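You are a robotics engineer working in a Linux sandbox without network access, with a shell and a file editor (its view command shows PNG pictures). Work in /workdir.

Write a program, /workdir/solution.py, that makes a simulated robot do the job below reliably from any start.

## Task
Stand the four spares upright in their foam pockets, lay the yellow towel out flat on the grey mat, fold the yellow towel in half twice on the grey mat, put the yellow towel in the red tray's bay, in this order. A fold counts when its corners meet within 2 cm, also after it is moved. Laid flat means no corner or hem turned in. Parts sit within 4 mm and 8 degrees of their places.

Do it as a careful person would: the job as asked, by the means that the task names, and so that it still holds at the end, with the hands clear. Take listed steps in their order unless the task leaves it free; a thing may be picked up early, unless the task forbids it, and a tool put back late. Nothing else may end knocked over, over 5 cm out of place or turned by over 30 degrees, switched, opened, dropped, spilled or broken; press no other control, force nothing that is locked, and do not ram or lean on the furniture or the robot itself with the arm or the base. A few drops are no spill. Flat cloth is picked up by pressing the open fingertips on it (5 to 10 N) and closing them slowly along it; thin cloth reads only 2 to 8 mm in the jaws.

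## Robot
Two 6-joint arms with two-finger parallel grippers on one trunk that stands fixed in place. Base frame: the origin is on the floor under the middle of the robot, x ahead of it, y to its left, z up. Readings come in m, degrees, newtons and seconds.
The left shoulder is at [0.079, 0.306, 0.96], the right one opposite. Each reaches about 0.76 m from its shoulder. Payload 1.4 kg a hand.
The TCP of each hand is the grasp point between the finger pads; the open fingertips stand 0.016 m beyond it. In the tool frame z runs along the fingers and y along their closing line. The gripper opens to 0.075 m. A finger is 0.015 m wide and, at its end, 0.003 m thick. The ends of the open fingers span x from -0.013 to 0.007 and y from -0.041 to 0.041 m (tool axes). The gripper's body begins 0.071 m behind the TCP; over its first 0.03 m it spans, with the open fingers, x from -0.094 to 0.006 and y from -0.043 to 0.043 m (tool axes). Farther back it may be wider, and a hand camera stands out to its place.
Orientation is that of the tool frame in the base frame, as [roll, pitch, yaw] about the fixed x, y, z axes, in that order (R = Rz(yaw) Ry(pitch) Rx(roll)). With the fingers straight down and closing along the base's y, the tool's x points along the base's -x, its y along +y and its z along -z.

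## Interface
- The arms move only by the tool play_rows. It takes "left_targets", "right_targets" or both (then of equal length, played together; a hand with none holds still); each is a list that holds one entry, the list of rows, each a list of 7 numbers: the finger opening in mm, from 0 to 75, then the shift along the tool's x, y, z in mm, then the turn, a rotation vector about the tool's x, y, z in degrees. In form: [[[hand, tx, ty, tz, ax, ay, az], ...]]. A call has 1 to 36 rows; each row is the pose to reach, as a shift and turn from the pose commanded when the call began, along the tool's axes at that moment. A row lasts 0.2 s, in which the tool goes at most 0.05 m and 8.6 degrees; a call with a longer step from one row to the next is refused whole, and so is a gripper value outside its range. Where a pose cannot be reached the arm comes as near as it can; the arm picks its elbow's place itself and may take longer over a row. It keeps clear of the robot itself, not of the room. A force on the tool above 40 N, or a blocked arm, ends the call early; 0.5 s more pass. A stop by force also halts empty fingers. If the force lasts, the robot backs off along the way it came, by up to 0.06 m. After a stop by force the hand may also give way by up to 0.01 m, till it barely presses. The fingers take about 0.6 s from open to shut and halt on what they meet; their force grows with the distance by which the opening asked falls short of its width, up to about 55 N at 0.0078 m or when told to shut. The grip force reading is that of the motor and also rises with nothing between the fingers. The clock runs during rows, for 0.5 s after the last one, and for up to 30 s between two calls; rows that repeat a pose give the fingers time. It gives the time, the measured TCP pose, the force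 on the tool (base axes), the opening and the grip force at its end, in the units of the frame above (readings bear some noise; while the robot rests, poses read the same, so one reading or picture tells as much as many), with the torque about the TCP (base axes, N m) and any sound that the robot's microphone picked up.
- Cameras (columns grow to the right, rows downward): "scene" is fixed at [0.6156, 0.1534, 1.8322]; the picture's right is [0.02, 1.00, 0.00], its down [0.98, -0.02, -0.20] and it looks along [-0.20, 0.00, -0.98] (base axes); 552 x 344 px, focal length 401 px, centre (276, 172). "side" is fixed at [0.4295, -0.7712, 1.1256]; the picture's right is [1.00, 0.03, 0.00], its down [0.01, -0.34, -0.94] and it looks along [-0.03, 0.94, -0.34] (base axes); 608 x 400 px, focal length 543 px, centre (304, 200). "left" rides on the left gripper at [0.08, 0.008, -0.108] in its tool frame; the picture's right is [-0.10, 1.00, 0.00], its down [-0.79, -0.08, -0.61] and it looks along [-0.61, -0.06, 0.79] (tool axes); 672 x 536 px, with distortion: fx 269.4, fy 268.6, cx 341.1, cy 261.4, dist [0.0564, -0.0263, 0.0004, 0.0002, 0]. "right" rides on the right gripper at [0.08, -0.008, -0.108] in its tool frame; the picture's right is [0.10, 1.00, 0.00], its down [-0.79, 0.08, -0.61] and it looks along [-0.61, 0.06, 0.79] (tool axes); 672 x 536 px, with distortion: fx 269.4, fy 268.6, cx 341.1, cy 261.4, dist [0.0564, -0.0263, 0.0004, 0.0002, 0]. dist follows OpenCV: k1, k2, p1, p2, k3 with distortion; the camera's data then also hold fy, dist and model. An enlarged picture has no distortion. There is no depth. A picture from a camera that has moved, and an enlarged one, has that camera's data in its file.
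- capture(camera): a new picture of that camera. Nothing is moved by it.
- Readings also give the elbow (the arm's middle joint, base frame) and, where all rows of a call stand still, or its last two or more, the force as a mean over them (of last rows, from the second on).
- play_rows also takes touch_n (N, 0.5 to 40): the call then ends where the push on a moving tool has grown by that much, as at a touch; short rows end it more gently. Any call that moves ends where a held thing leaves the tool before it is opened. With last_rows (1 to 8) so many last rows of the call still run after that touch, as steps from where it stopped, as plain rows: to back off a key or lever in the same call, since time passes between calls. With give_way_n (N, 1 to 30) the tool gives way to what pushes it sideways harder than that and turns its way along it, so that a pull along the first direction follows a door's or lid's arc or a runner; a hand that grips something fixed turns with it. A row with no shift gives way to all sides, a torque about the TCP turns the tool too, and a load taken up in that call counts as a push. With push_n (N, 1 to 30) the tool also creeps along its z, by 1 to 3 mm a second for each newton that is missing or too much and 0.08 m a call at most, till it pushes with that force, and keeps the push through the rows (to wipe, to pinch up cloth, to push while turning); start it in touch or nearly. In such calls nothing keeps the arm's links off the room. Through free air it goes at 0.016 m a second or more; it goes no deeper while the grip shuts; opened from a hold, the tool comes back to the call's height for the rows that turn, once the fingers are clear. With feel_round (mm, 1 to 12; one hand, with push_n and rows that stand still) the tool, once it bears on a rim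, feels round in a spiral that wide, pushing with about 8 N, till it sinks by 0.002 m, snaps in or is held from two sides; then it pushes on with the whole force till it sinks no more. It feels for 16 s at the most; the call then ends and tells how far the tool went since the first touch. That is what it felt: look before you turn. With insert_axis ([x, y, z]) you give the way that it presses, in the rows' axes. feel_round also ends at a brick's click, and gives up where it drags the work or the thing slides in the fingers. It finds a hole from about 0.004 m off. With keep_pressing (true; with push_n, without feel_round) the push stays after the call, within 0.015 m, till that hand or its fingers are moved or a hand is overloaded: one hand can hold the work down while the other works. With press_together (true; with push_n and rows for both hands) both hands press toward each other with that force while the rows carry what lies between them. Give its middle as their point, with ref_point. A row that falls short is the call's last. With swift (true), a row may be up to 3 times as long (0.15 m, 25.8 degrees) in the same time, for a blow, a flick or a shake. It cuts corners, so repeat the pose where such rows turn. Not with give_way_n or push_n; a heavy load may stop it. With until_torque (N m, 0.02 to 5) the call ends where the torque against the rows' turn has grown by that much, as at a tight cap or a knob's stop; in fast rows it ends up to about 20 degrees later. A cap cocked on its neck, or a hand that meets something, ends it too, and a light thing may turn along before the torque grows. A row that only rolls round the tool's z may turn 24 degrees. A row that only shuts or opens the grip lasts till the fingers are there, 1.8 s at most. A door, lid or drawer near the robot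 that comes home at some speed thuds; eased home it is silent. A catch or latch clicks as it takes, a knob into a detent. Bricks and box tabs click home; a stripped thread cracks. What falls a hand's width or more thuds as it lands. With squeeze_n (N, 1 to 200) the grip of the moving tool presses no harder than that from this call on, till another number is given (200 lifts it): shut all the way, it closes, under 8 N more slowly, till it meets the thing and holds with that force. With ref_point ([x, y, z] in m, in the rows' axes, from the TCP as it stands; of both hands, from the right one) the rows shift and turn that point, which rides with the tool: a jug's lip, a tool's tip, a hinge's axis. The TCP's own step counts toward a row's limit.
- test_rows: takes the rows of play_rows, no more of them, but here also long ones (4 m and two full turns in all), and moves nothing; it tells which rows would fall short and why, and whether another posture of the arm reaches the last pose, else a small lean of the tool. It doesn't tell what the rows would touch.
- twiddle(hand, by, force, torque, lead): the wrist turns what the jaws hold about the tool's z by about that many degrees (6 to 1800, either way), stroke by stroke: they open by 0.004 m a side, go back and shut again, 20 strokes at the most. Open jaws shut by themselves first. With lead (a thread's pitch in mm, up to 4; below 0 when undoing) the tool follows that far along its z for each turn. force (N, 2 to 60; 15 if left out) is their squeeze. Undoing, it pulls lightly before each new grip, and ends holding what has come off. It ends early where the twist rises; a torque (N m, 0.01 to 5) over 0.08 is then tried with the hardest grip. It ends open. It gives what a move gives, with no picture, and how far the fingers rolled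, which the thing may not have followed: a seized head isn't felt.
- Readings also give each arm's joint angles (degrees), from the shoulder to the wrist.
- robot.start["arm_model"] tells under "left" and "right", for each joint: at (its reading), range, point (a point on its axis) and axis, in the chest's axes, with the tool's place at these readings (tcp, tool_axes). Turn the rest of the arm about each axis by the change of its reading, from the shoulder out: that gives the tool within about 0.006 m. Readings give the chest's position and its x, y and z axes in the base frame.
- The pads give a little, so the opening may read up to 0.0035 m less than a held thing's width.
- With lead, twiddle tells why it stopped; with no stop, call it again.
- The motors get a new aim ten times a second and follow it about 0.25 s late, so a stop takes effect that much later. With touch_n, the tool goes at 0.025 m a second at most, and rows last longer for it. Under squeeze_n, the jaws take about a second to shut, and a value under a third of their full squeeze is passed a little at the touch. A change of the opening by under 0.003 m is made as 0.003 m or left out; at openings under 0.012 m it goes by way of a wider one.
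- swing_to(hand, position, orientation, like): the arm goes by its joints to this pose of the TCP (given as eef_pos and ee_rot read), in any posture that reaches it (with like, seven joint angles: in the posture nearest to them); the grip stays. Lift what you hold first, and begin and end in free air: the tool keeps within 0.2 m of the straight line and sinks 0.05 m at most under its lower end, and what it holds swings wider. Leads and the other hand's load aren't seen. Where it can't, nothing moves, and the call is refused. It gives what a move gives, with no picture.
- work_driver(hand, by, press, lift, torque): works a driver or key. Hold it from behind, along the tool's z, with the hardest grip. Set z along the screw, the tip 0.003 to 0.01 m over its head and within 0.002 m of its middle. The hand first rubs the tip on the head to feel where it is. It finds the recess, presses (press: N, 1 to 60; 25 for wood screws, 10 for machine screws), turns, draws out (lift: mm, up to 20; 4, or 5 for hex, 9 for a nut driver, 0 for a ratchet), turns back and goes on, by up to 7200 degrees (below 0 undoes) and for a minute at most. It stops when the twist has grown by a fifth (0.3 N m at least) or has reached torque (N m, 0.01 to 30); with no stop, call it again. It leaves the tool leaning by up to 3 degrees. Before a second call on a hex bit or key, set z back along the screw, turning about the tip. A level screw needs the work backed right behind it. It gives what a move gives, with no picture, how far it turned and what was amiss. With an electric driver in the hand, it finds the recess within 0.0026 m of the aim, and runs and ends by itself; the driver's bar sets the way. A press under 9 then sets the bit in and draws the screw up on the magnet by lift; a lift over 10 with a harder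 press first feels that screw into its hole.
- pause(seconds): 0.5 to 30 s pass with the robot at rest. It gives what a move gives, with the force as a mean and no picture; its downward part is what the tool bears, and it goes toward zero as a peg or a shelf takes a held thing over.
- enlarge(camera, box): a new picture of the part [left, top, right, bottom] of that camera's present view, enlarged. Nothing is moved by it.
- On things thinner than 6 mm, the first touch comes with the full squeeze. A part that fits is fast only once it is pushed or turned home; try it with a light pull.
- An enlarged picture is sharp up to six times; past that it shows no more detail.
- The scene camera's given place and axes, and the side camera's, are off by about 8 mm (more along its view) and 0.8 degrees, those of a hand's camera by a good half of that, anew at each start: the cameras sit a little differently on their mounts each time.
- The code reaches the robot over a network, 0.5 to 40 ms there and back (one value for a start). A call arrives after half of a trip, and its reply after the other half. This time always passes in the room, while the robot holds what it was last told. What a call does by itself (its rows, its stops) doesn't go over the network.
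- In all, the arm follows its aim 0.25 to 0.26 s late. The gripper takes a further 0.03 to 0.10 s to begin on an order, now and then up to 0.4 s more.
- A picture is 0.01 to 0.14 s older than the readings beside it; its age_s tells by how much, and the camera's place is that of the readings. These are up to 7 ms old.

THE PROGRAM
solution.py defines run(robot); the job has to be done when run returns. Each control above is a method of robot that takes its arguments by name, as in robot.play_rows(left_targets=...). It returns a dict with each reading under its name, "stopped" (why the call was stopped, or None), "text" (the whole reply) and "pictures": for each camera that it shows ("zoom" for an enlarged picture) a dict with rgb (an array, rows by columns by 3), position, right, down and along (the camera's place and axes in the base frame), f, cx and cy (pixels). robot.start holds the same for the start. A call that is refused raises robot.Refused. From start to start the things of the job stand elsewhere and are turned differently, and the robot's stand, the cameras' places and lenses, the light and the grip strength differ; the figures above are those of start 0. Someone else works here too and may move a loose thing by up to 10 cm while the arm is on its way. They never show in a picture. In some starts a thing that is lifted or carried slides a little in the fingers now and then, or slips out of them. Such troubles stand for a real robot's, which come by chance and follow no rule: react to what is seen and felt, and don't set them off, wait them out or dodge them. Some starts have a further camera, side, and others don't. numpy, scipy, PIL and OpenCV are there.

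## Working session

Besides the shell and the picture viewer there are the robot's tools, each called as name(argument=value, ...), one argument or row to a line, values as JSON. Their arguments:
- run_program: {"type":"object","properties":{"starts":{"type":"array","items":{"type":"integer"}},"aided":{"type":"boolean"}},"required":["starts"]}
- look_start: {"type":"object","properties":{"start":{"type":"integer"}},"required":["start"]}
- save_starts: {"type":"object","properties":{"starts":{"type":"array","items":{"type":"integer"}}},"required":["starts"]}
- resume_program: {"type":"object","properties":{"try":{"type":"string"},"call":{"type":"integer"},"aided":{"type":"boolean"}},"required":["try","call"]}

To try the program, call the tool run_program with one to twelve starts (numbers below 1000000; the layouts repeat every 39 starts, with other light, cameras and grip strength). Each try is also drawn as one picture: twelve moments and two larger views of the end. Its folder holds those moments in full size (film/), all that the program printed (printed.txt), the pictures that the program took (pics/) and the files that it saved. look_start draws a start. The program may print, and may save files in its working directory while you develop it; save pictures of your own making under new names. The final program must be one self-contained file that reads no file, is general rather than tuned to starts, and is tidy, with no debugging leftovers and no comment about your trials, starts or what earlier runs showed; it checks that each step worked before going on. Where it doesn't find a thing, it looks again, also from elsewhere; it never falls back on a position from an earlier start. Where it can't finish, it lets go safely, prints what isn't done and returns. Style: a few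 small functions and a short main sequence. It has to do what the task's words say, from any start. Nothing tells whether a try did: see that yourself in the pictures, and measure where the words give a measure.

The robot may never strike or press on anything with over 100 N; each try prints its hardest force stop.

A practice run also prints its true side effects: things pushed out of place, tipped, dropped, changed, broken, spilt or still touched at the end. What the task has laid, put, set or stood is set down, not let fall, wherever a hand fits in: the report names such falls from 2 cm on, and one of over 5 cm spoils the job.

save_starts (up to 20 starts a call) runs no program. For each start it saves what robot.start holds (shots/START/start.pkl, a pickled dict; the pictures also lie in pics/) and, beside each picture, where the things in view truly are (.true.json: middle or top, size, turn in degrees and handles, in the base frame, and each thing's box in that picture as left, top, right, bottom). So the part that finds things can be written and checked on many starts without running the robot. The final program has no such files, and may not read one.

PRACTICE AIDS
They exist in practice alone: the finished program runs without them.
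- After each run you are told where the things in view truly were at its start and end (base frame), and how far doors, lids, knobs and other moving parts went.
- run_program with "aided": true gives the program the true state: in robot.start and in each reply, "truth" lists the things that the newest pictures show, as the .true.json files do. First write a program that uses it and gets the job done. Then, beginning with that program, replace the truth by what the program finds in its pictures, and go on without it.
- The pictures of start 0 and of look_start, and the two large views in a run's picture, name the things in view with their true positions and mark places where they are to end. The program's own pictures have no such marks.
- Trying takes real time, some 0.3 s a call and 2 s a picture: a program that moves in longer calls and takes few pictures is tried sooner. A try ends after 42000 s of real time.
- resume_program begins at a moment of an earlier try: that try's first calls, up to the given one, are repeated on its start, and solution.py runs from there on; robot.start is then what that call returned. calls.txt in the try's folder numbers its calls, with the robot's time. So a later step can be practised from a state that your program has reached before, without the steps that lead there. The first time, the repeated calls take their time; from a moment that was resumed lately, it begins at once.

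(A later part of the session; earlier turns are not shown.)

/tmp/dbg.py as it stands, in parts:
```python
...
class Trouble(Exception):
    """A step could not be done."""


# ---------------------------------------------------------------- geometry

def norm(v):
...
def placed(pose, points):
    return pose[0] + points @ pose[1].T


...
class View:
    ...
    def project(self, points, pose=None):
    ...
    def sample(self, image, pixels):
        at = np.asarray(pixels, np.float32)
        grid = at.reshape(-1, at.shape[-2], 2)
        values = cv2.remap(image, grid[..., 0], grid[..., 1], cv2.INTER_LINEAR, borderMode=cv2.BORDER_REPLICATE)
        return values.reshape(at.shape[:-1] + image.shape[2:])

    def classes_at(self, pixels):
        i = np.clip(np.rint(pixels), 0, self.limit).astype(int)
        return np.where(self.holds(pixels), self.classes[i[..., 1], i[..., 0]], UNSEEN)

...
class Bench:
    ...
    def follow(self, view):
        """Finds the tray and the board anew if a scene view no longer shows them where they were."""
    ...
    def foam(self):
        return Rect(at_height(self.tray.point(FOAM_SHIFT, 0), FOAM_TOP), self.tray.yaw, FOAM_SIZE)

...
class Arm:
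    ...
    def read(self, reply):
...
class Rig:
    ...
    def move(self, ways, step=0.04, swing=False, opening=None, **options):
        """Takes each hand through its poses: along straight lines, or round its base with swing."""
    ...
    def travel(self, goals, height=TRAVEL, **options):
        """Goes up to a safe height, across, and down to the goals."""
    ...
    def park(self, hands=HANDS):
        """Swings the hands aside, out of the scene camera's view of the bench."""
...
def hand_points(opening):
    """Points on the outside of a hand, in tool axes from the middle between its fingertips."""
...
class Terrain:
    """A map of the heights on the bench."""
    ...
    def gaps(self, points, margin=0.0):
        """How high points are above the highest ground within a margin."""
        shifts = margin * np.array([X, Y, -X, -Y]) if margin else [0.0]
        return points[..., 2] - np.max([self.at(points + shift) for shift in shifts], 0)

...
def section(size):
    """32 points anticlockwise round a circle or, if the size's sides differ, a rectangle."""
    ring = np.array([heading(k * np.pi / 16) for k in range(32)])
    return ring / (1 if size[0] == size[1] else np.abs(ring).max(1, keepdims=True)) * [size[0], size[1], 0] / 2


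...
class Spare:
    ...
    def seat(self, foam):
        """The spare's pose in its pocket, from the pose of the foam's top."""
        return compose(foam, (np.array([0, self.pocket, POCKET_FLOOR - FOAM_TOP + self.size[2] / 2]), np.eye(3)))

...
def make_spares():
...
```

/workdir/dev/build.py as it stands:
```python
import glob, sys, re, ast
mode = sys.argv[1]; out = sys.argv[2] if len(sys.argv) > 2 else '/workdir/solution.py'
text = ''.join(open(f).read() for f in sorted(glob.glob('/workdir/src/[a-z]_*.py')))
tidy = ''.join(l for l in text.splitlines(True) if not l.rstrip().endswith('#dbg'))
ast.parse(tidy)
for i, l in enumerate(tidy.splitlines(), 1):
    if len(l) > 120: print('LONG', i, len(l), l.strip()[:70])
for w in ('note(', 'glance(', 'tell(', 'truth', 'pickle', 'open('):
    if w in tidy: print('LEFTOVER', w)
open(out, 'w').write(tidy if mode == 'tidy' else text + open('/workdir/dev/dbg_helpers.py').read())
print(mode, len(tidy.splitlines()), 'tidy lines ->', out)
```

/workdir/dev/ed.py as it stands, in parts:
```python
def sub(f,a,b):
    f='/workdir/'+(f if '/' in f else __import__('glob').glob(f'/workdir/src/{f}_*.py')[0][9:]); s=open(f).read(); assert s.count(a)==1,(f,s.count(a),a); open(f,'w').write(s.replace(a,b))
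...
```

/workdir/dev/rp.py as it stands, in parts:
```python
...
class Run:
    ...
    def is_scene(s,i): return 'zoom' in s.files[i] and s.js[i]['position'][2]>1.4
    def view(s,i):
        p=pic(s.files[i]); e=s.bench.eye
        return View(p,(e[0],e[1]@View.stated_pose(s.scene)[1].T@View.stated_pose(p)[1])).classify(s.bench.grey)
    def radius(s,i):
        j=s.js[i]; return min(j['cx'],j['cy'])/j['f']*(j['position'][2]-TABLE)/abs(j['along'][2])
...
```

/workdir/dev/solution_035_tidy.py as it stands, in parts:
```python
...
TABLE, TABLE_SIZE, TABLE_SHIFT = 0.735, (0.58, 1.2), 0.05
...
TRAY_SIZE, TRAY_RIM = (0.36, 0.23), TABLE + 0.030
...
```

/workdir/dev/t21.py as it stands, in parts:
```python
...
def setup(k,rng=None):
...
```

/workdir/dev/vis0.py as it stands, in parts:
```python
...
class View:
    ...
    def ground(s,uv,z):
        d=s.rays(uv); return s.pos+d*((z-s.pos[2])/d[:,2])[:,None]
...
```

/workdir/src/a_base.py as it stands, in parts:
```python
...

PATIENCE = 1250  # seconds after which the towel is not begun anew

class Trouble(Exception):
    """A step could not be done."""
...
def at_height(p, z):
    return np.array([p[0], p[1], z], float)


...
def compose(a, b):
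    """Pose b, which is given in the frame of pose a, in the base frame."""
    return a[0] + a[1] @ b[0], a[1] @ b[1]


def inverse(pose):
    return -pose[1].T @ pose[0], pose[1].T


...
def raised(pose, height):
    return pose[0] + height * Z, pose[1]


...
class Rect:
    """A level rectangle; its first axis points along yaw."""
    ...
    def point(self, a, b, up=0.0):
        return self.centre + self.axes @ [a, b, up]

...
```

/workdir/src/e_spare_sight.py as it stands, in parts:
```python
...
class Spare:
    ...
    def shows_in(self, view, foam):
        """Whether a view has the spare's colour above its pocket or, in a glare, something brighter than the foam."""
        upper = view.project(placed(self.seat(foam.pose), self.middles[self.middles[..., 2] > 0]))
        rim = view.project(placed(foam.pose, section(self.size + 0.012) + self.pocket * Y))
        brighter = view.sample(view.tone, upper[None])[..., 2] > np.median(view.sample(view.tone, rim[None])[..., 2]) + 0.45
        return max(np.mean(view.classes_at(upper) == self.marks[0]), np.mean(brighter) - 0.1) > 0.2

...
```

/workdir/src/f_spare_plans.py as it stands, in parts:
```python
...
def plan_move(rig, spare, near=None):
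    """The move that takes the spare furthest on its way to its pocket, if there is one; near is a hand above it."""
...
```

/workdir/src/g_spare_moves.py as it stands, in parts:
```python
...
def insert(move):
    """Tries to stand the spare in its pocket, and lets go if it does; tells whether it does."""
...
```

```bash
cd /workdir; cat > /tmp/e.py <<'E'
exec(open('dev/ed.py').read())
sub('a','''    """A step could not be done."""
''','''    """A step could not be done."""


SETBACKS = Trouble, ValueError, IndexError, cv2.error  # all but the first come of pictures that show too little
''')
sub('e','''        brighter = view.sample(view.tone, upper[None])[..., 2] > np.median(view.sample(view.tone, rim[None])[..., 2]) + 0.45
''','''        brighter = view.sample(view.tone, upper)[:, 2] > np.median(view.sample(view.tone, rim)[:, 2]) + 0.45
''')
E
python /tmp/e.py; python dev/build.py debug; python dev/build.py debug /tmp/dbg.py; python dev/names.py /tmp/dbg.py; cat > dev/t79.py <<'E'
exec(open('dev/rp.py').read())
for d in sys.argv[1:]:
    r=Run('035_start'+d); S=make_spares()
    idx=[i for i in range(1,len(r.files)) if r.is_scene(i) and r.is_scene(i-1) and r.radius(i-1)>.3 and r.js[i]['f']>0 and .11<r.radius(i)<.14]
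    for i in idx[:2]+idx[-1:]:
        b=r.bench; b.follow(r.view(i-1)); v=r.view(i); out=[]
        for s in S:
            upper=v.project(placed(s.seat(b.foam.pose),s.middles[s.middles[...,2]>0])); rim=v.project(placed(b.foam.pose,section(s.size+.012)+s.pocket*Y))
            br=v.sample(v.tone,upper)[:,2]>np.median(v.sample(v.tone,rim)[:,2])+.45
            out.append(f"{s.name[:5]} {np.mean(v.classes_at(upper)==s.marks[0]):.2f} {br.mean():.2f} {int(s.shows_in(v,b.foam))}")
        print(d,i,round(r.times[i]),' | '.join(out),b.foam.centre[:2])
E
(timeout 60 python dev/t79.py 204 213 221 38 > /tmp/o1 2>&1 & timeout 60 python dev/t79.py 197 205 208 209 215 >/tmp/o2 2>&1; wait); cat /tmp/o1 /tmp/o2; sed -n 30,60p dev/t5.py; cat dev/fake.py | head -60
```

```text
debug 2143 tidy lines -> /workdir/solution.py
debug 2143 tidy lines -> /tmp/dbg.py
unused globals ['run', 'time', 'trial_report']
unused attributes []
unused in inspect {'outline'}
204 8 18 crimp 0.00 0.00 0 | flux  0.00 0.00 0 | solde 0.00 0.00 0 | capac 0.00 0.00 0 [ 0.2212 -0.189 ]
204 82 267 crimp 0.73 0.73 1 | flux  0.86 0.85 1 | solde 0.11 0.73 1 | capac 0.55 0.36 1 [ 0.2214 -0.1878]
204 174 426 crimp 0.71 0.73 1 | flux  0.85 0.85 1 | solde 0.10 0.71 1 | capac 0.54 0.36 1 [ 0.2214 -0.1877]
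197 185 1049 crimp 0.00 0.00 0 | flux  0.00 0.00 0 | solde 0.00 0.00 0 | capac 0.00 0.00 0 [ 0.3354 -0.1033]
197 185 1049 crimp 0.00 0.00 0 | flux  0.00 0.00 0 | solde 0.00 0.00 0 | capac 0.00 0.00 0 [ 0.3354 -0.1033]
209 166 887 crimp 0.00 0.00 0 | flux  0.00 0.00 0 | solde 0.00 0.00 0 | capac 0.00 0.00 0 [ 0.2281 -0.1652]
209 166 887 crimp 0.00 0.00 0 | flux  0.00 0.00 0 | solde 0.00 0.00 0 | capac 0.00 0.00 0 [ 0.2279 -0.1652]
215 156 854 crimp 0.00 0.00 0 | flux  0.00 0.00 0 | solde 0.00 0.00 0 | capac 0.00 0.00 0 [ 0.3418 -0.207 ]
215 198 1270 crimp 0.00 0.00 0 | flux  0.00 0.00 0 | solde 0.00 0.00 0 | capac 0.00 0.00 0 [ 0.3417 -0.207 ]
215 198 1270 crimp 0.00 0.00 0 | flux  0.00 0.00 0 | solde 0.00 0.00 0 | capac 0.00 0.00 0 [ 0.3417 -0.207 ]
    rig=fake_rig(k); 
    for sp in rig.spares: sp.pose=sp.seat(rig.bench.foam.pose)
    rig.terrain=Terrain(rig.bench,rig.spares).including(rig.spares); M=rig.bench.mat.centre[:2]; W=work_centre(rig); w=W[:2]; print('=====',k,M,W)
    S=W.copy(); S[0]=max(.24,M[0]-.27)+.13
    spans[:]=[0.23,0.46,0.35,0.35]; low=[0]; play=rig.play
    def pl(paths,*a,**kw):
        for h,path in paths.items():
            for q in path:
                pose=rig.arm[h].true.pose(q)[0]; g=rig.terrain.gaps(placed(pose,hand_points(round(max(.008,rig.arm[h].opening),3)))); 
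                if g.min()<-0.008 and g.min()<low[0]-0.003: low[0]=g.min(); print('  COLLIDES',h,pose[0],round(g.min(),3))
        return play(paths,*a,**kw)
    rig.play=pl
    steps=((M+np.array([(-.028,-.164),(-.02,-.09),(0.02,0),(0,.08),(-.1,.07),(-.12,0),(-.1,-.15)]),spread_towel),(Rect(W,0.2,(.275,.37)).corners(),spread_towel),(Rect(W,0.02,(.28,.378)).corners(),fa),(Rect(S,0.02,(.14,.378)).corners(),fold_across),
      (Rect(S+(0,.094,0),0.02,(.14,.19)).corners(),turn_bundle),(Rect([max(.27,M[0]-.21)+.097,M[1]-.105,0],0.02,(.19,.14)).corners(),stow))
    for shape,f in steps[int(sys.argv[1]):]:
        try:
            SH[0]=shape; low[0]=0; f(rig,see_towel(rig)); a=rig.arm; print('   end tilt',[np.degrees(np.arcsin(a[h].pose[1][:2,2])).round() for h in HANDS])
        except Trouble as e: print('END',e)
    print('time',rig.t)
exec(open('/workdir/dev/lib.py').read())
exec(open('/workdir/dev/aid.py').read()); LOOKS=False
VERB=[0]
def note(*a):
    if VERB[0] or not str(a[0]).startswith('   '): print(*a)
class Fake:
    Refused=KeyError
    def __init__(s,k):
        s.start=pickle.load(open(f'/workdir/shots/{k}/start.pkl','rb')); s.t=0; s.w={h:0.075 for h in HANDS}; s.rig=None; s.maxspan=1; s.pos={}
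    def play_rows(s,**kw):
        r={'stopped':None}; n=0
        for h in HANDS:
            a=s.rig.arm[h]
            if h not in s.pos: s.pos[h]=[a.command,a.q.copy()]
            if h+'_targets' in kw:
                rows=np.array(kw[h+'_targets'][0]); n=len(rows); assert n<=36
                d=np.diff(np.vstack([np.zeros(7),rows]),axis=0); assert np.linalg.norm(d[:,1:4],axis=1).max()<50.01 and np.linalg.norm(d[:,4:],axis=1).max()<8.7*1.6,'step'
                (p,R),q=s.pos[h]; tcp=p-FINGERTIP*R[:,2]; row=rows[-1]; R2=R@turn(np.radians(row[4:])); pose=(tcp+R@row[1:4]/1000+FINGERTIP*R2[:,2],R2)
                qq=q
                for row in rows:
                    R3=R@turn(np.radians(row[4:])); qc=a.stated.solve((tcp+R@row[1:4]/1000+FINGERTIP*R3[:,2],R3),qq,a.stated.range); qq=qc
                    q=np.clip(q,qc-a.sag-SLACK+BACKLASH,qc-a.sag+SLACK-BACKLASH)
                s.pos[h]=[pose,q]; s.w[h]=max(row[0]/1000,0.008)
            q=s.pos[h][1]; p,R=a.stated.pose(q)[0]; ang=np.zeros(7); ang[JOINTS]=np.degrees(q)
            r.update({h+'_eef_pos':p-FINGERTIP*R[:,2],h+'_ee_rot':Rotation.from_matrix(R).as_euler('xyz',degrees=True),h+'_joint angles':ang,h+'_grip_width':s.w[h],h+'_gripper_force':50,h+'_force':[0,0,0]})
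        s.t+=0.2*n+0.5; r['t']=round(s.t,1); return r
def true_bench(k):
    T=truth(k); B=Bench.__new__(Bench); B.eye=None
    B.mat=Rect(T['grey mat']['top'],0,MAT_SIZE); B.tray=Rect(at_height(T['red call-out tray']['centre'],TRAY_RIM),0,TRAY_SIZE); B.board=Rect(at_height(T['narrow spares board']['centre'],BOARD_TOP),np.radians(T['narrow spares board']['yaw']+90),BOARD_SIZE)
    return B,T
class FV:
    classes=np.full((4,4),YELLOW)
    def project(s,p): return p
    def holds(s,p,m): return np.array([True])
def nearest(a,g): return a.true.pose(a.off_the_wall(a.true.solve(g)))[0]
def fake_rig(k):
    f=Fake(k); rig=Rig(f); f.rig=rig; rig.bench,rig.T=true_bench(k); rig.look=lambda h:None; rig.overview=lambda *a:FV(); rig.kept=0; rig.t=0
    move=rig.move
    for a in rig.arm.values(): a.leftmost=rig.bench.table.corners()[2:,1].min()-0.05
    def mv(ways,*a,**kw):
        r=move(ways,*a,**kw)
        for h,w in ways.items():
            for g in (w if isinstance(w,list) else [w]):
                p,R=nearest(rig.arm[h],g)
                if norm(p-g[0])>0.003: print('  UNREACHED',h,g[0],round(norm(p-g[0]),3))
        return r
    rig.move=mv
    return rig
```

```bash
cd /workdir; sed -i 's/    idx=\[i for.*/    idx=[i for i in range(1,len(r.files)) if r.is_scene(i) and r.is_scene(i-1) and (i==8 or abs(r.js[i]["f"]\/r.js[8]["f"]-1)<.06 and abs(r.js[i-1]["f"]\/r.js[7]["f"]-1)<.02)]/' dev/t79.py
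cat > dev/t80.py <<'E'
exec(open('/workdir/dev/t21.py').read().split("if __name__")[0])
def note(*a): pass
for k in map(int,sys.argv[1:]):
    rig=setup(k); s=rig.spares[3]; 
    for o in rig.spares[:3]: o.pose=o.seat(rig.bench.foam.pose); o.seated=True
    s.pose=(at_height(rig.bench.tray.point(-.05,.17),TABLE+.025),np.eye(3)); s.pose[0][:2]=max(.3,rig.bench.foam.centre[0]+.05),rig.bench.tray.centre[1]; s.pose[0][2]+=.004
    m=plan_move(rig,s); rig.arm['right'].opening=0; rig.travel({m.hand:raised(compose(s.pose,m.grasp),.022)}); n=[0]
    def see_foam(move):
        n[0]+=1
        if n[0]==1: raise Trouble('moved')
        move.spare.pose=compose(move.arm.pose,inverse(move.grasp)); return rig.bench.foam.pose
    def holds_spare(a): return True
    def map_bench(rig):
        rig.park(); B=rig.bench; B.tray=Rect(B.tray.centre+[.02,-.045,0],.12,TRAY_SIZE)
        for o in rig.spares[:3]: o.pose=o.seat(B.foam.pose)
        rig.terrain=Terrain(B,rig.spares)
    play=rig.play; low=[1]
    def pl(paths,*a,**kw):
        for q in paths.get('right',[]):
            pose=rig.arm['right'].true.pose(q)[0]; body=np.vstack([hand_points(.03),placed(inverse(m.grasp),s.hull*[.8,.8,1])])
            if n[0]==1: low[0]=min(low[0],m.ground.gaps(placed(pose,body)).min())
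        return play(paths,*a,**kw)
    rig.play=pl
    print(k,m.aim,insert(m),n,round(low[0],4),rig.t)
E
(timeout 70 python dev/t79.py 213 221 38 197 205 208 209 215 226 > /tmp/o1 2>&1 & (timeout 40 python dev/t5.py 3 31 38 13 2; timeout 30 python dev/t80.py 18 26 9) >/tmp/o2 2>&1; wait); cat /tmp/o1; cut -c1-150 /tmp/o2
```

```text
213 8 18 crimp 0.00 0.00 0 | flux  0.00 0.00 0 | solde 0.00 0.00 0 | capac 0.00 0.00 0 [ 0.3327 -0.1644]
213 129 379 crimp 0.81 0.80 1 | flux  0.89 0.81 1 | solde 0.37 0.70 1 | capac 0.00 0.01 0 [ 0.2887 -0.1663]
213 210 482 crimp 0.81 0.79 1 | flux  0.88 0.81 1 | solde 0.39 0.69 1 | capac 0.00 0.01 0 [ 0.2887 -0.1662]
221 8 18 crimp 0.00 0.00 0 | flux  0.00 0.00 0 | solde 0.00 0.00 0 | capac 0.00 0.00 0 [ 0.3769 -0.3468]
221 56 156 crimp 0.76 0.76 1 | flux  0.90 0.86 1 | solde 0.00 0.00 0 | capac 0.00 0.00 0 [ 0.3777 -0.3477]
221 202 439 crimp 0.70 0.71 1 | flux  0.89 0.86 1 | solde 0.98 0.66 1 | capac 0.00 0.00 0 [ 0.3641 -0.4256]
38 8 18 crimp 0.00 0.00 0 | flux  0.00 0.00 0 | solde 0.00 0.00 0 | capac 0.02 0.00 0 [ 0.3591 -0.248 ]
38 46 131 crimp 0.83 0.77 1 | flux  0.01 0.00 0 | solde 0.00 0.00 0 | capac 0.02 0.00 0 [ 0.3593 -0.2478]
38 243 1480 crimp 0.83 0.75 1 | flux  0.89 0.84 1 | solde 0.90 0.64 1 | capac 0.83 0.42 1 [ 0.3591 -0.2466]
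197 8 20 crimp 0.00 0.00 0 | flux  0.00 0.00 0 | solde 0.00 0.00 0 | capac 0.00 0.00 0 [ 0.3366 -0.1045]
197 82 246 crimp 0.81 0.78 1 | flux  0.84 0.83 1 | solde 0.95 0.69 1 | capac 0.51 0.41 1 [ 0.3355 -0.1033]
197 193 1087 crimp 0.80 0.81 1 | flux  0.86 0.84 1 | solde 0.93 0.69 1 | capac 0.49 0.41 1 [ 0.3352 -0.1032]
205 8 18 crimp 0.00 0.00 0 | flux  0.00 0.00 0 | solde 0.00 0.00 0 | capac 0.00 0.01 0 [ 0.384 -0.179]
205 82 257 crimp 0.79 0.74 1 | flux  0.87 0.86 1 | solde 0.88 0.41 1 | capac 0.49 0.48 1 [ 0.3836 -0.179 ]
205 229 1457 crimp 0.78 0.76 1 | flux  0.88 0.86 1 | solde 0.88 0.45 1 | capac 0.50 0.48 1 [ 0.3837 -0.179 ]
208 8 18 crimp 0.00 0.00 0 | flux  0.00 0.00 0 | solde 0.00 0.00 0 | capac 0.00 0.00 0 [ 0.3867 -0.2474]
208 94 277 crimp 0.75 0.74 1 | flux  0.83 0.81 1 | solde 0.93 0.71 1 | capac 0.61 0.46 1 [ 0.3876 -0.2495]
208 223 1411 crimp 0.77 0.74 1 | flux  0.83 0.81 1 | solde 0.94 0.71 1 | capac 0.63 0.47 1 [ 0.3877 -0.2496]
209 8 19 crimp 0.00 0.00 0 | flux  0.00 0.00 0 | solde 0.00 0.00 0 | capac 0.00 0.00 0 [ 0.2227 -0.1085]
209 32 78 crimp 0.00 0.00 0 | flux  0.00 0.62 1 | solde 0.00 0.00 0 | capac 0.00 0.00 0 [ 0.2284 -0.1654]
209 168 887 crimp 0.86 0.73 1 | flux  0.87 0.86 1 | solde 0.89 0.00 1 | capac 0.48 0.38 1 [ 0.2282 -0.1652]
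215 8 17 crimp 0.00 0.00 0 | flux  0.00 0.00 0 | solde 0.00 0.00 0 | capac 0.00 0.00 0 [ 0.3409 -0.2053]
215 86 252 crimp 0.84 0.79 1 | flux  0.90 0.87 1 | solde 0.85 0.62 1 | capac 0.48 0.41 1 [ 0.3418 -0.2069]
215 217 1405 crimp 0.83 0.79 1 | flux  0.90 0.87 1 | solde 0.85 0.62 1 | capac 0.49 0.42 1 [ 0.3419 -0.207 ]
226 8 18 crimp 0.00 0.00 0 | flux  0.00 0.00 0 | solde 0.00 0.00 0 | capac 0.00 0.00 0 [ 0.3846 -0.3343]
226 82 238 crimp 0.85 0.76 1 | flux  0.87 0.82 1 | solde 0.94 0.67 1 | capac 0.66 0.39 1 [ 0.3837 -0.3345]
226 208 1348 crimp 0.85 0.75 1 | flux  0.86 0.82 1 | solde 0.94 0.67 1 | capac 0.64 0.38 1 [ 0.3843 -0.3346]
===== 31 [ 0.54  -0.015] [0.4725 0.     0.735 ]
TOWEL 0 2.9 box [140. 378.] at [-140.   15.] yaw 1.1 area 0.520
FOLD left start [-128, -174, 3] end [-136, 204, 3] shove 0.06 1.2000000000000002
pinch left [-129, -114, 0] [-0.02    0.9998  0.    ] 1.2 True 0.03 pitch 32 lean 11
  COLLIDES left [ 0.4029 -0.1583  0.7319] -0.014
  COLLIDES left [ 0.4097 -0.0866  0.7216] -0.021
  COLLIDES left [ 0.4095 -0.0764  0.7216] -0.025
  COLLIDES left [ 0.3936 -0.0459  0.6988] -0.042
TOWEL 0 24.1 box [140. 378.] at [-140.   15.] yaw 1.1 area 0.520
FOLD left b [-132, 188, 0] w 0.008
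   end tilt [array([ 33., -43.]), array([ 0., -0.])]
TOWEL 0 37.5 box [140. 190.] at [-140.  109.] yaw 1.1 area 0.261
   end tilt [array([-0.,  0.]), array([ 0., -0.])]
TOWEL 0 55.0 box [190. 140.] at [-113. -105.] yaw 1.1 area 0.261
pinch right [-209, -65, 0] [0.9998 0.02   0.    ] 0.0 True 0.04 pitch 0 lean 15
   end tilt [array([ 0., -0.]), array([15.,  0.])]
time 85.8
Traceback (most recent call last):
  File "/workdir/dev/t5.py", line 30, in <module>
    rig=fake_rig(k);
  File "<string>", line 37, in fake_rig
  File "<string>", line 9, in __init__
FileNotFoundError: [Errno 2] No such file or directory: '/workdir/shots/38/start.pkl'
18 pocket True [3] 0.0215 21.6
26 pocket True [3] 0.0215 21.4
9 pocket True [3] 0.0215 21.0
```

```bash
cd /workdir; sed -i 's/PATIENCE = 1250/PATIENCE = 1200/' src/a_base.py; timeout 40 python dev/t5.py 3 13 17 2>&1 | grep -vE "^TOWEL" | cut -c1-120; python dev/build.py tidy; python dev/names.py solution.py; python -c "import solution"; awk 'length>120' solution.py | wc -l; grep -c dbg solution.py; cp solution.py dev/solution_036_tidy.py; rm -rf dev/src_036; cp -r src dev/src_036; diff dev/solution_035_tidy.py solution.py
```

```text
===== 13 [0.54  0.085] [0.4725 0.0947 0.735 ]
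FOLD left start [-128, -179, 3] end [-136, 199, 3] shove 0 0.42000000000000004
pinch left [-128, -179, 0] [-0.02    0.9998  0.    ] 0.42 True 0.03 pitch 24 lean 11
  COLLIDES left [ 0.3956 -0.0378  0.7219] -0.018
FOLD left b [-132, 183, 0] w 0.008
   end tilt [array([ 25., -47.]), array([ 0., -0.])]
   end tilt [array([-0.,  0.]), array([ 0., -0.])]
pinch right [-209, -65, 0] [0.9998 0.02   0.    ] 0.0 True 0.04 pitch 0 lean 15
   end tilt [array([ 0., -0.]), array([15.,  0.])]
time 84.8
===== 17 [0.54  0.085] [0.4725 0.1047 0.735 ]
FOLD left start [-128, -169, 3] end [-136, 209, 3] shove 0 0.28
pinch left [-128, -169, 0] [-0.02    0.9998  0.    ] 0.28 True 0.03 pitch 16 lean 11
  COLLIDES left [ 0.3973 -0.0284  0.7228] -0.017
FOLD left b [-132, 193, 0] w 0.008
   end tilt [array([ 17., -51.]), array([ 0., -0.])]
   end tilt [array([-0.,  0.]), array([ 0., -0.])]
pinch right [-209, -65, 0] [0.9998 0.02   0.    ] 0.0 True 0.04 pitch 0 lean 15
   end tilt [array([ 0., -0.]), array([15.,  0.])]
time 84.4
tidy 2143 tidy lines -> /workdir/solution.py
unused globals ['run']
unused attributes []
0
0
27c27
< PATIENCE = 1400  # seconds after which the towel is not begun anew
---
> PATIENCE = 1200  # seconds after which the towel is not begun anew
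33a34,36
> SETBACKS = Trouble, ValueError, IndexError, cv2.error  # all but the first come of pictures that show too little
> 
> 
874,877c877,882
<     def shows_at(self, view, pose):
<         """Whether the view has the spare's colour where its upper half would be in this pose."""
<         points = placed(pose, self.middles[self.middles[..., 2] > 0])
<         return np.mean(view.classes_at(view.project(points)) == self.marks[0]) > 0.2
---
>     def shows_in(self, view, foam):
>         """Whether a view has the spare's colour above its pocket or, in a glare, something brighter than the foam."""
>         upper = view.project(placed(self.seat(foam.pose), self.middles[self.middles[..., 2] > 0]))
>         rim = view.project(placed(foam.pose, section(self.size + 0.012) + self.pocket * Y))
>         brighter = view.sample(view.tone, upper)[:, 2] > np.median(view.sample(view.tone, rim)[:, 2]) + 0.45
>         return max(np.mean(view.classes_at(upper) == self.marks[0]), np.mean(brighter) - 0.1) > 0.2
1061c1066
<         self.ground = rig.terrain.including([other for other in rig.spares if other is not spare])
---
>         self.ground = self.obstacles()
1063a1069,1071
>     def obstacles(self):
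>         return self.rig.terrain.including([other for other in self.rig.spares if other is not self.spare])
> 
1202,1203c1210,1211
< def survey(rig):
<     """Maps the bench and finds the spares; returns those that are not in their pockets."""
---
> def map_bench(rig):
>     """Maps the bench as it is now and checks that the seated spares still show there; returns a wide view."""
1207c1215
<     close, last = rig.overview(bench.foam.centre, 0.13), {spare: spare.pose for spare in rig.spares}
---
>     close = rig.overview(bench.foam.centre, 0.13)
1209,1210c1217,1218
<         spare.seated = spare.seated and spare.shows_at(close, spare.seat(bench.foam.pose))
<         spare.pose = spare.seat(bench.foam.pose) if spare.seated else None
---
>         if spare.seated:
>             spare.pose, spare.seated = spare.seat(bench.foam.pose), spare.shows_in(close, bench.foam)
1215a1224,1231
>     return wide
> 
> 
> def survey(rig):
>     """Maps the bench and finds the spares; returns those that are not in their pockets."""
>     wide, last = map_bench(rig), {spare: spare.pose for spare in rig.spares}
>     for spare in rig.spares:
>         spare.pose = spare.pose if spare.seated else None
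1344a1361,1378
> def follow_tray(move):
>     """Takes the spare aside to see where the tray is now, and brings it back above its pocket."""
>     map_bench(move.rig)
>     move.ground = move.obstacles()
>     if move.has_target():
>         move.rig.travel({move.hand: raised(compose(move.target, move.grasp), 0.08)})
> 
> 
> def lead_in(move, toe):
>     """Leads the spare into its pocket; tells whether it is felt and seen to stand there."""
>     rig, hand = move.rig, move.hand
>     rig.move({hand: move.route() + way_in(move, rig.bench.foam.pose, toe)[:1]}, step=0.033)
>     way = way_in(move, see_foam(move), toe)
>     rig.move({hand: way}, step=0.003)
>     foam = see_foam(move)
>     return (move.arm.pose[0] - way[-1][0])[2] < 0.0095 and move.spare.is_sunk(foam)
> 
> 
1346,1347c1380
<     """Leads the spare into its pocket and lets go once it is felt and seen to stand there; tells whether it does."""
<     rig, hand, spare = move.rig, move.hand, move.spare
---
>     """Tries to stand the spare in its pocket, and lets go if it does; tells whether it does."""
1352,1357c1385,1392
<         toe = choices[attempt % len(choices)]
<         rig.move({hand: move.route() + way_in(move, rig.bench.foam.pose, toe)[:1]}, step=0.033)
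<         way = way_in(move, see_foam(move), toe)
<         rig.move({hand: way}, step=0.003)
<         foam = see_foam(move)
<         if (move.arm.pose[0] - way[-1][0])[2] < 0.0095 and spare.is_sunk(foam):
---
>         try:
>             move.spare.seated = lead_in(move, choices[attempt % len(choices)])
>         except Trouble:
>             if not holds_spare(move.arm):
>                 raise
>             follow_tray(move)
>             continue
>         if move.spare.seated:
1359d1393
<             spare.seated = True
1361c1395
<         rig.lift([hand], 0.028, step=0.01)
---
>         move.rig.lift([move.hand], 0.028, step=0.01)
1378c1412
<         except Trouble:
---
>         except SETBACKS:
1409c1443
<         except Trouble as trouble:
---
>         except SETBACKS as trouble:
1436a1471
>         contours = [contour for contour in contours if cv2.contourArea(contour) > 400]
1785c1820
<         return min(outline.corners(), key=lambda corner: corner.point @ way + 0.015 * min(corner.flaw, 4))
---
>         return min(outline.corners(), key=lambda c: c.point @ way + 0.015 * min(c.flaw, 4), default=None)
1795c1830
<         if (arm.pose[0] - lowest(outline).point) @ way > APART:
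---
>         if lowest(outline) and (arm.pose[0] - lowest(outline).point) @ way > APART:
1900c1935
<     missing = max(min(norm(corner.point - point) for corner in corners) for point in box.corners())
---
>     missing = max(min((norm(c.point - point) for c in corners), default=np.inf) for point in box.corners())
1958c1993,1995
<     """Folds the right end of the strip onto the left one; a little short, as carrying draws the upper layers on."""
---
>     """Folds the right end of the strip onto the left one; a little short, as carrying draws the upper layers on.
> 
>     The hand keeps the pitch of its pinch, so that the hem is not twisted."""
1972,1973c2009,2010
<     goal = at_height(end(1), TABLE) - 0.02 * left
<     lay_over(rig, {"left": (goal, hand_down(pinch.closing))}, left, SECOND_FOLD)
---
>     goal = at_height(end(1), TABLE) - 0.016 * left + 0.003 * ahead
>     lay_over(rig, {"left": (goal, hand_down(pinch.closing, pinch.pitch))}, left, SECOND_FOLD)
2042c2079
<     last, tolerance = steps[-1], min(0.021, 0.0155 + 0.0015 * steps.count(fold_away))
---
>     last, tolerance = steps[-1], min(0.019, 0.016 + 0.001 * steps.count(fold_away))
2046c2083,2084
<         if last in (fold_across, turn_bundle, stow) and is_folded(rig, outline, BUNDLE, covered, tolerance + 0.002):
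---
>         play = {fold_across: 0.002, turn_bundle: 0.004, stow: 0.002}
>         if last in play and is_folded(rig, outline, BUNDLE, covered, tolerance + play[last]):
2074c2112
<             if steps[-1] is spread_towel and rig.t > PATIENCE:
---
>             if rig.t > PATIENCE + (0 if steps[-1] is spread_towel else 330):
2077c2115
<         except Trouble as trouble:
---
>         except SETBACKS as trouble:
2098c2136
<     except Trouble as trouble:
---
>     except SETBACKS as trouble:
```

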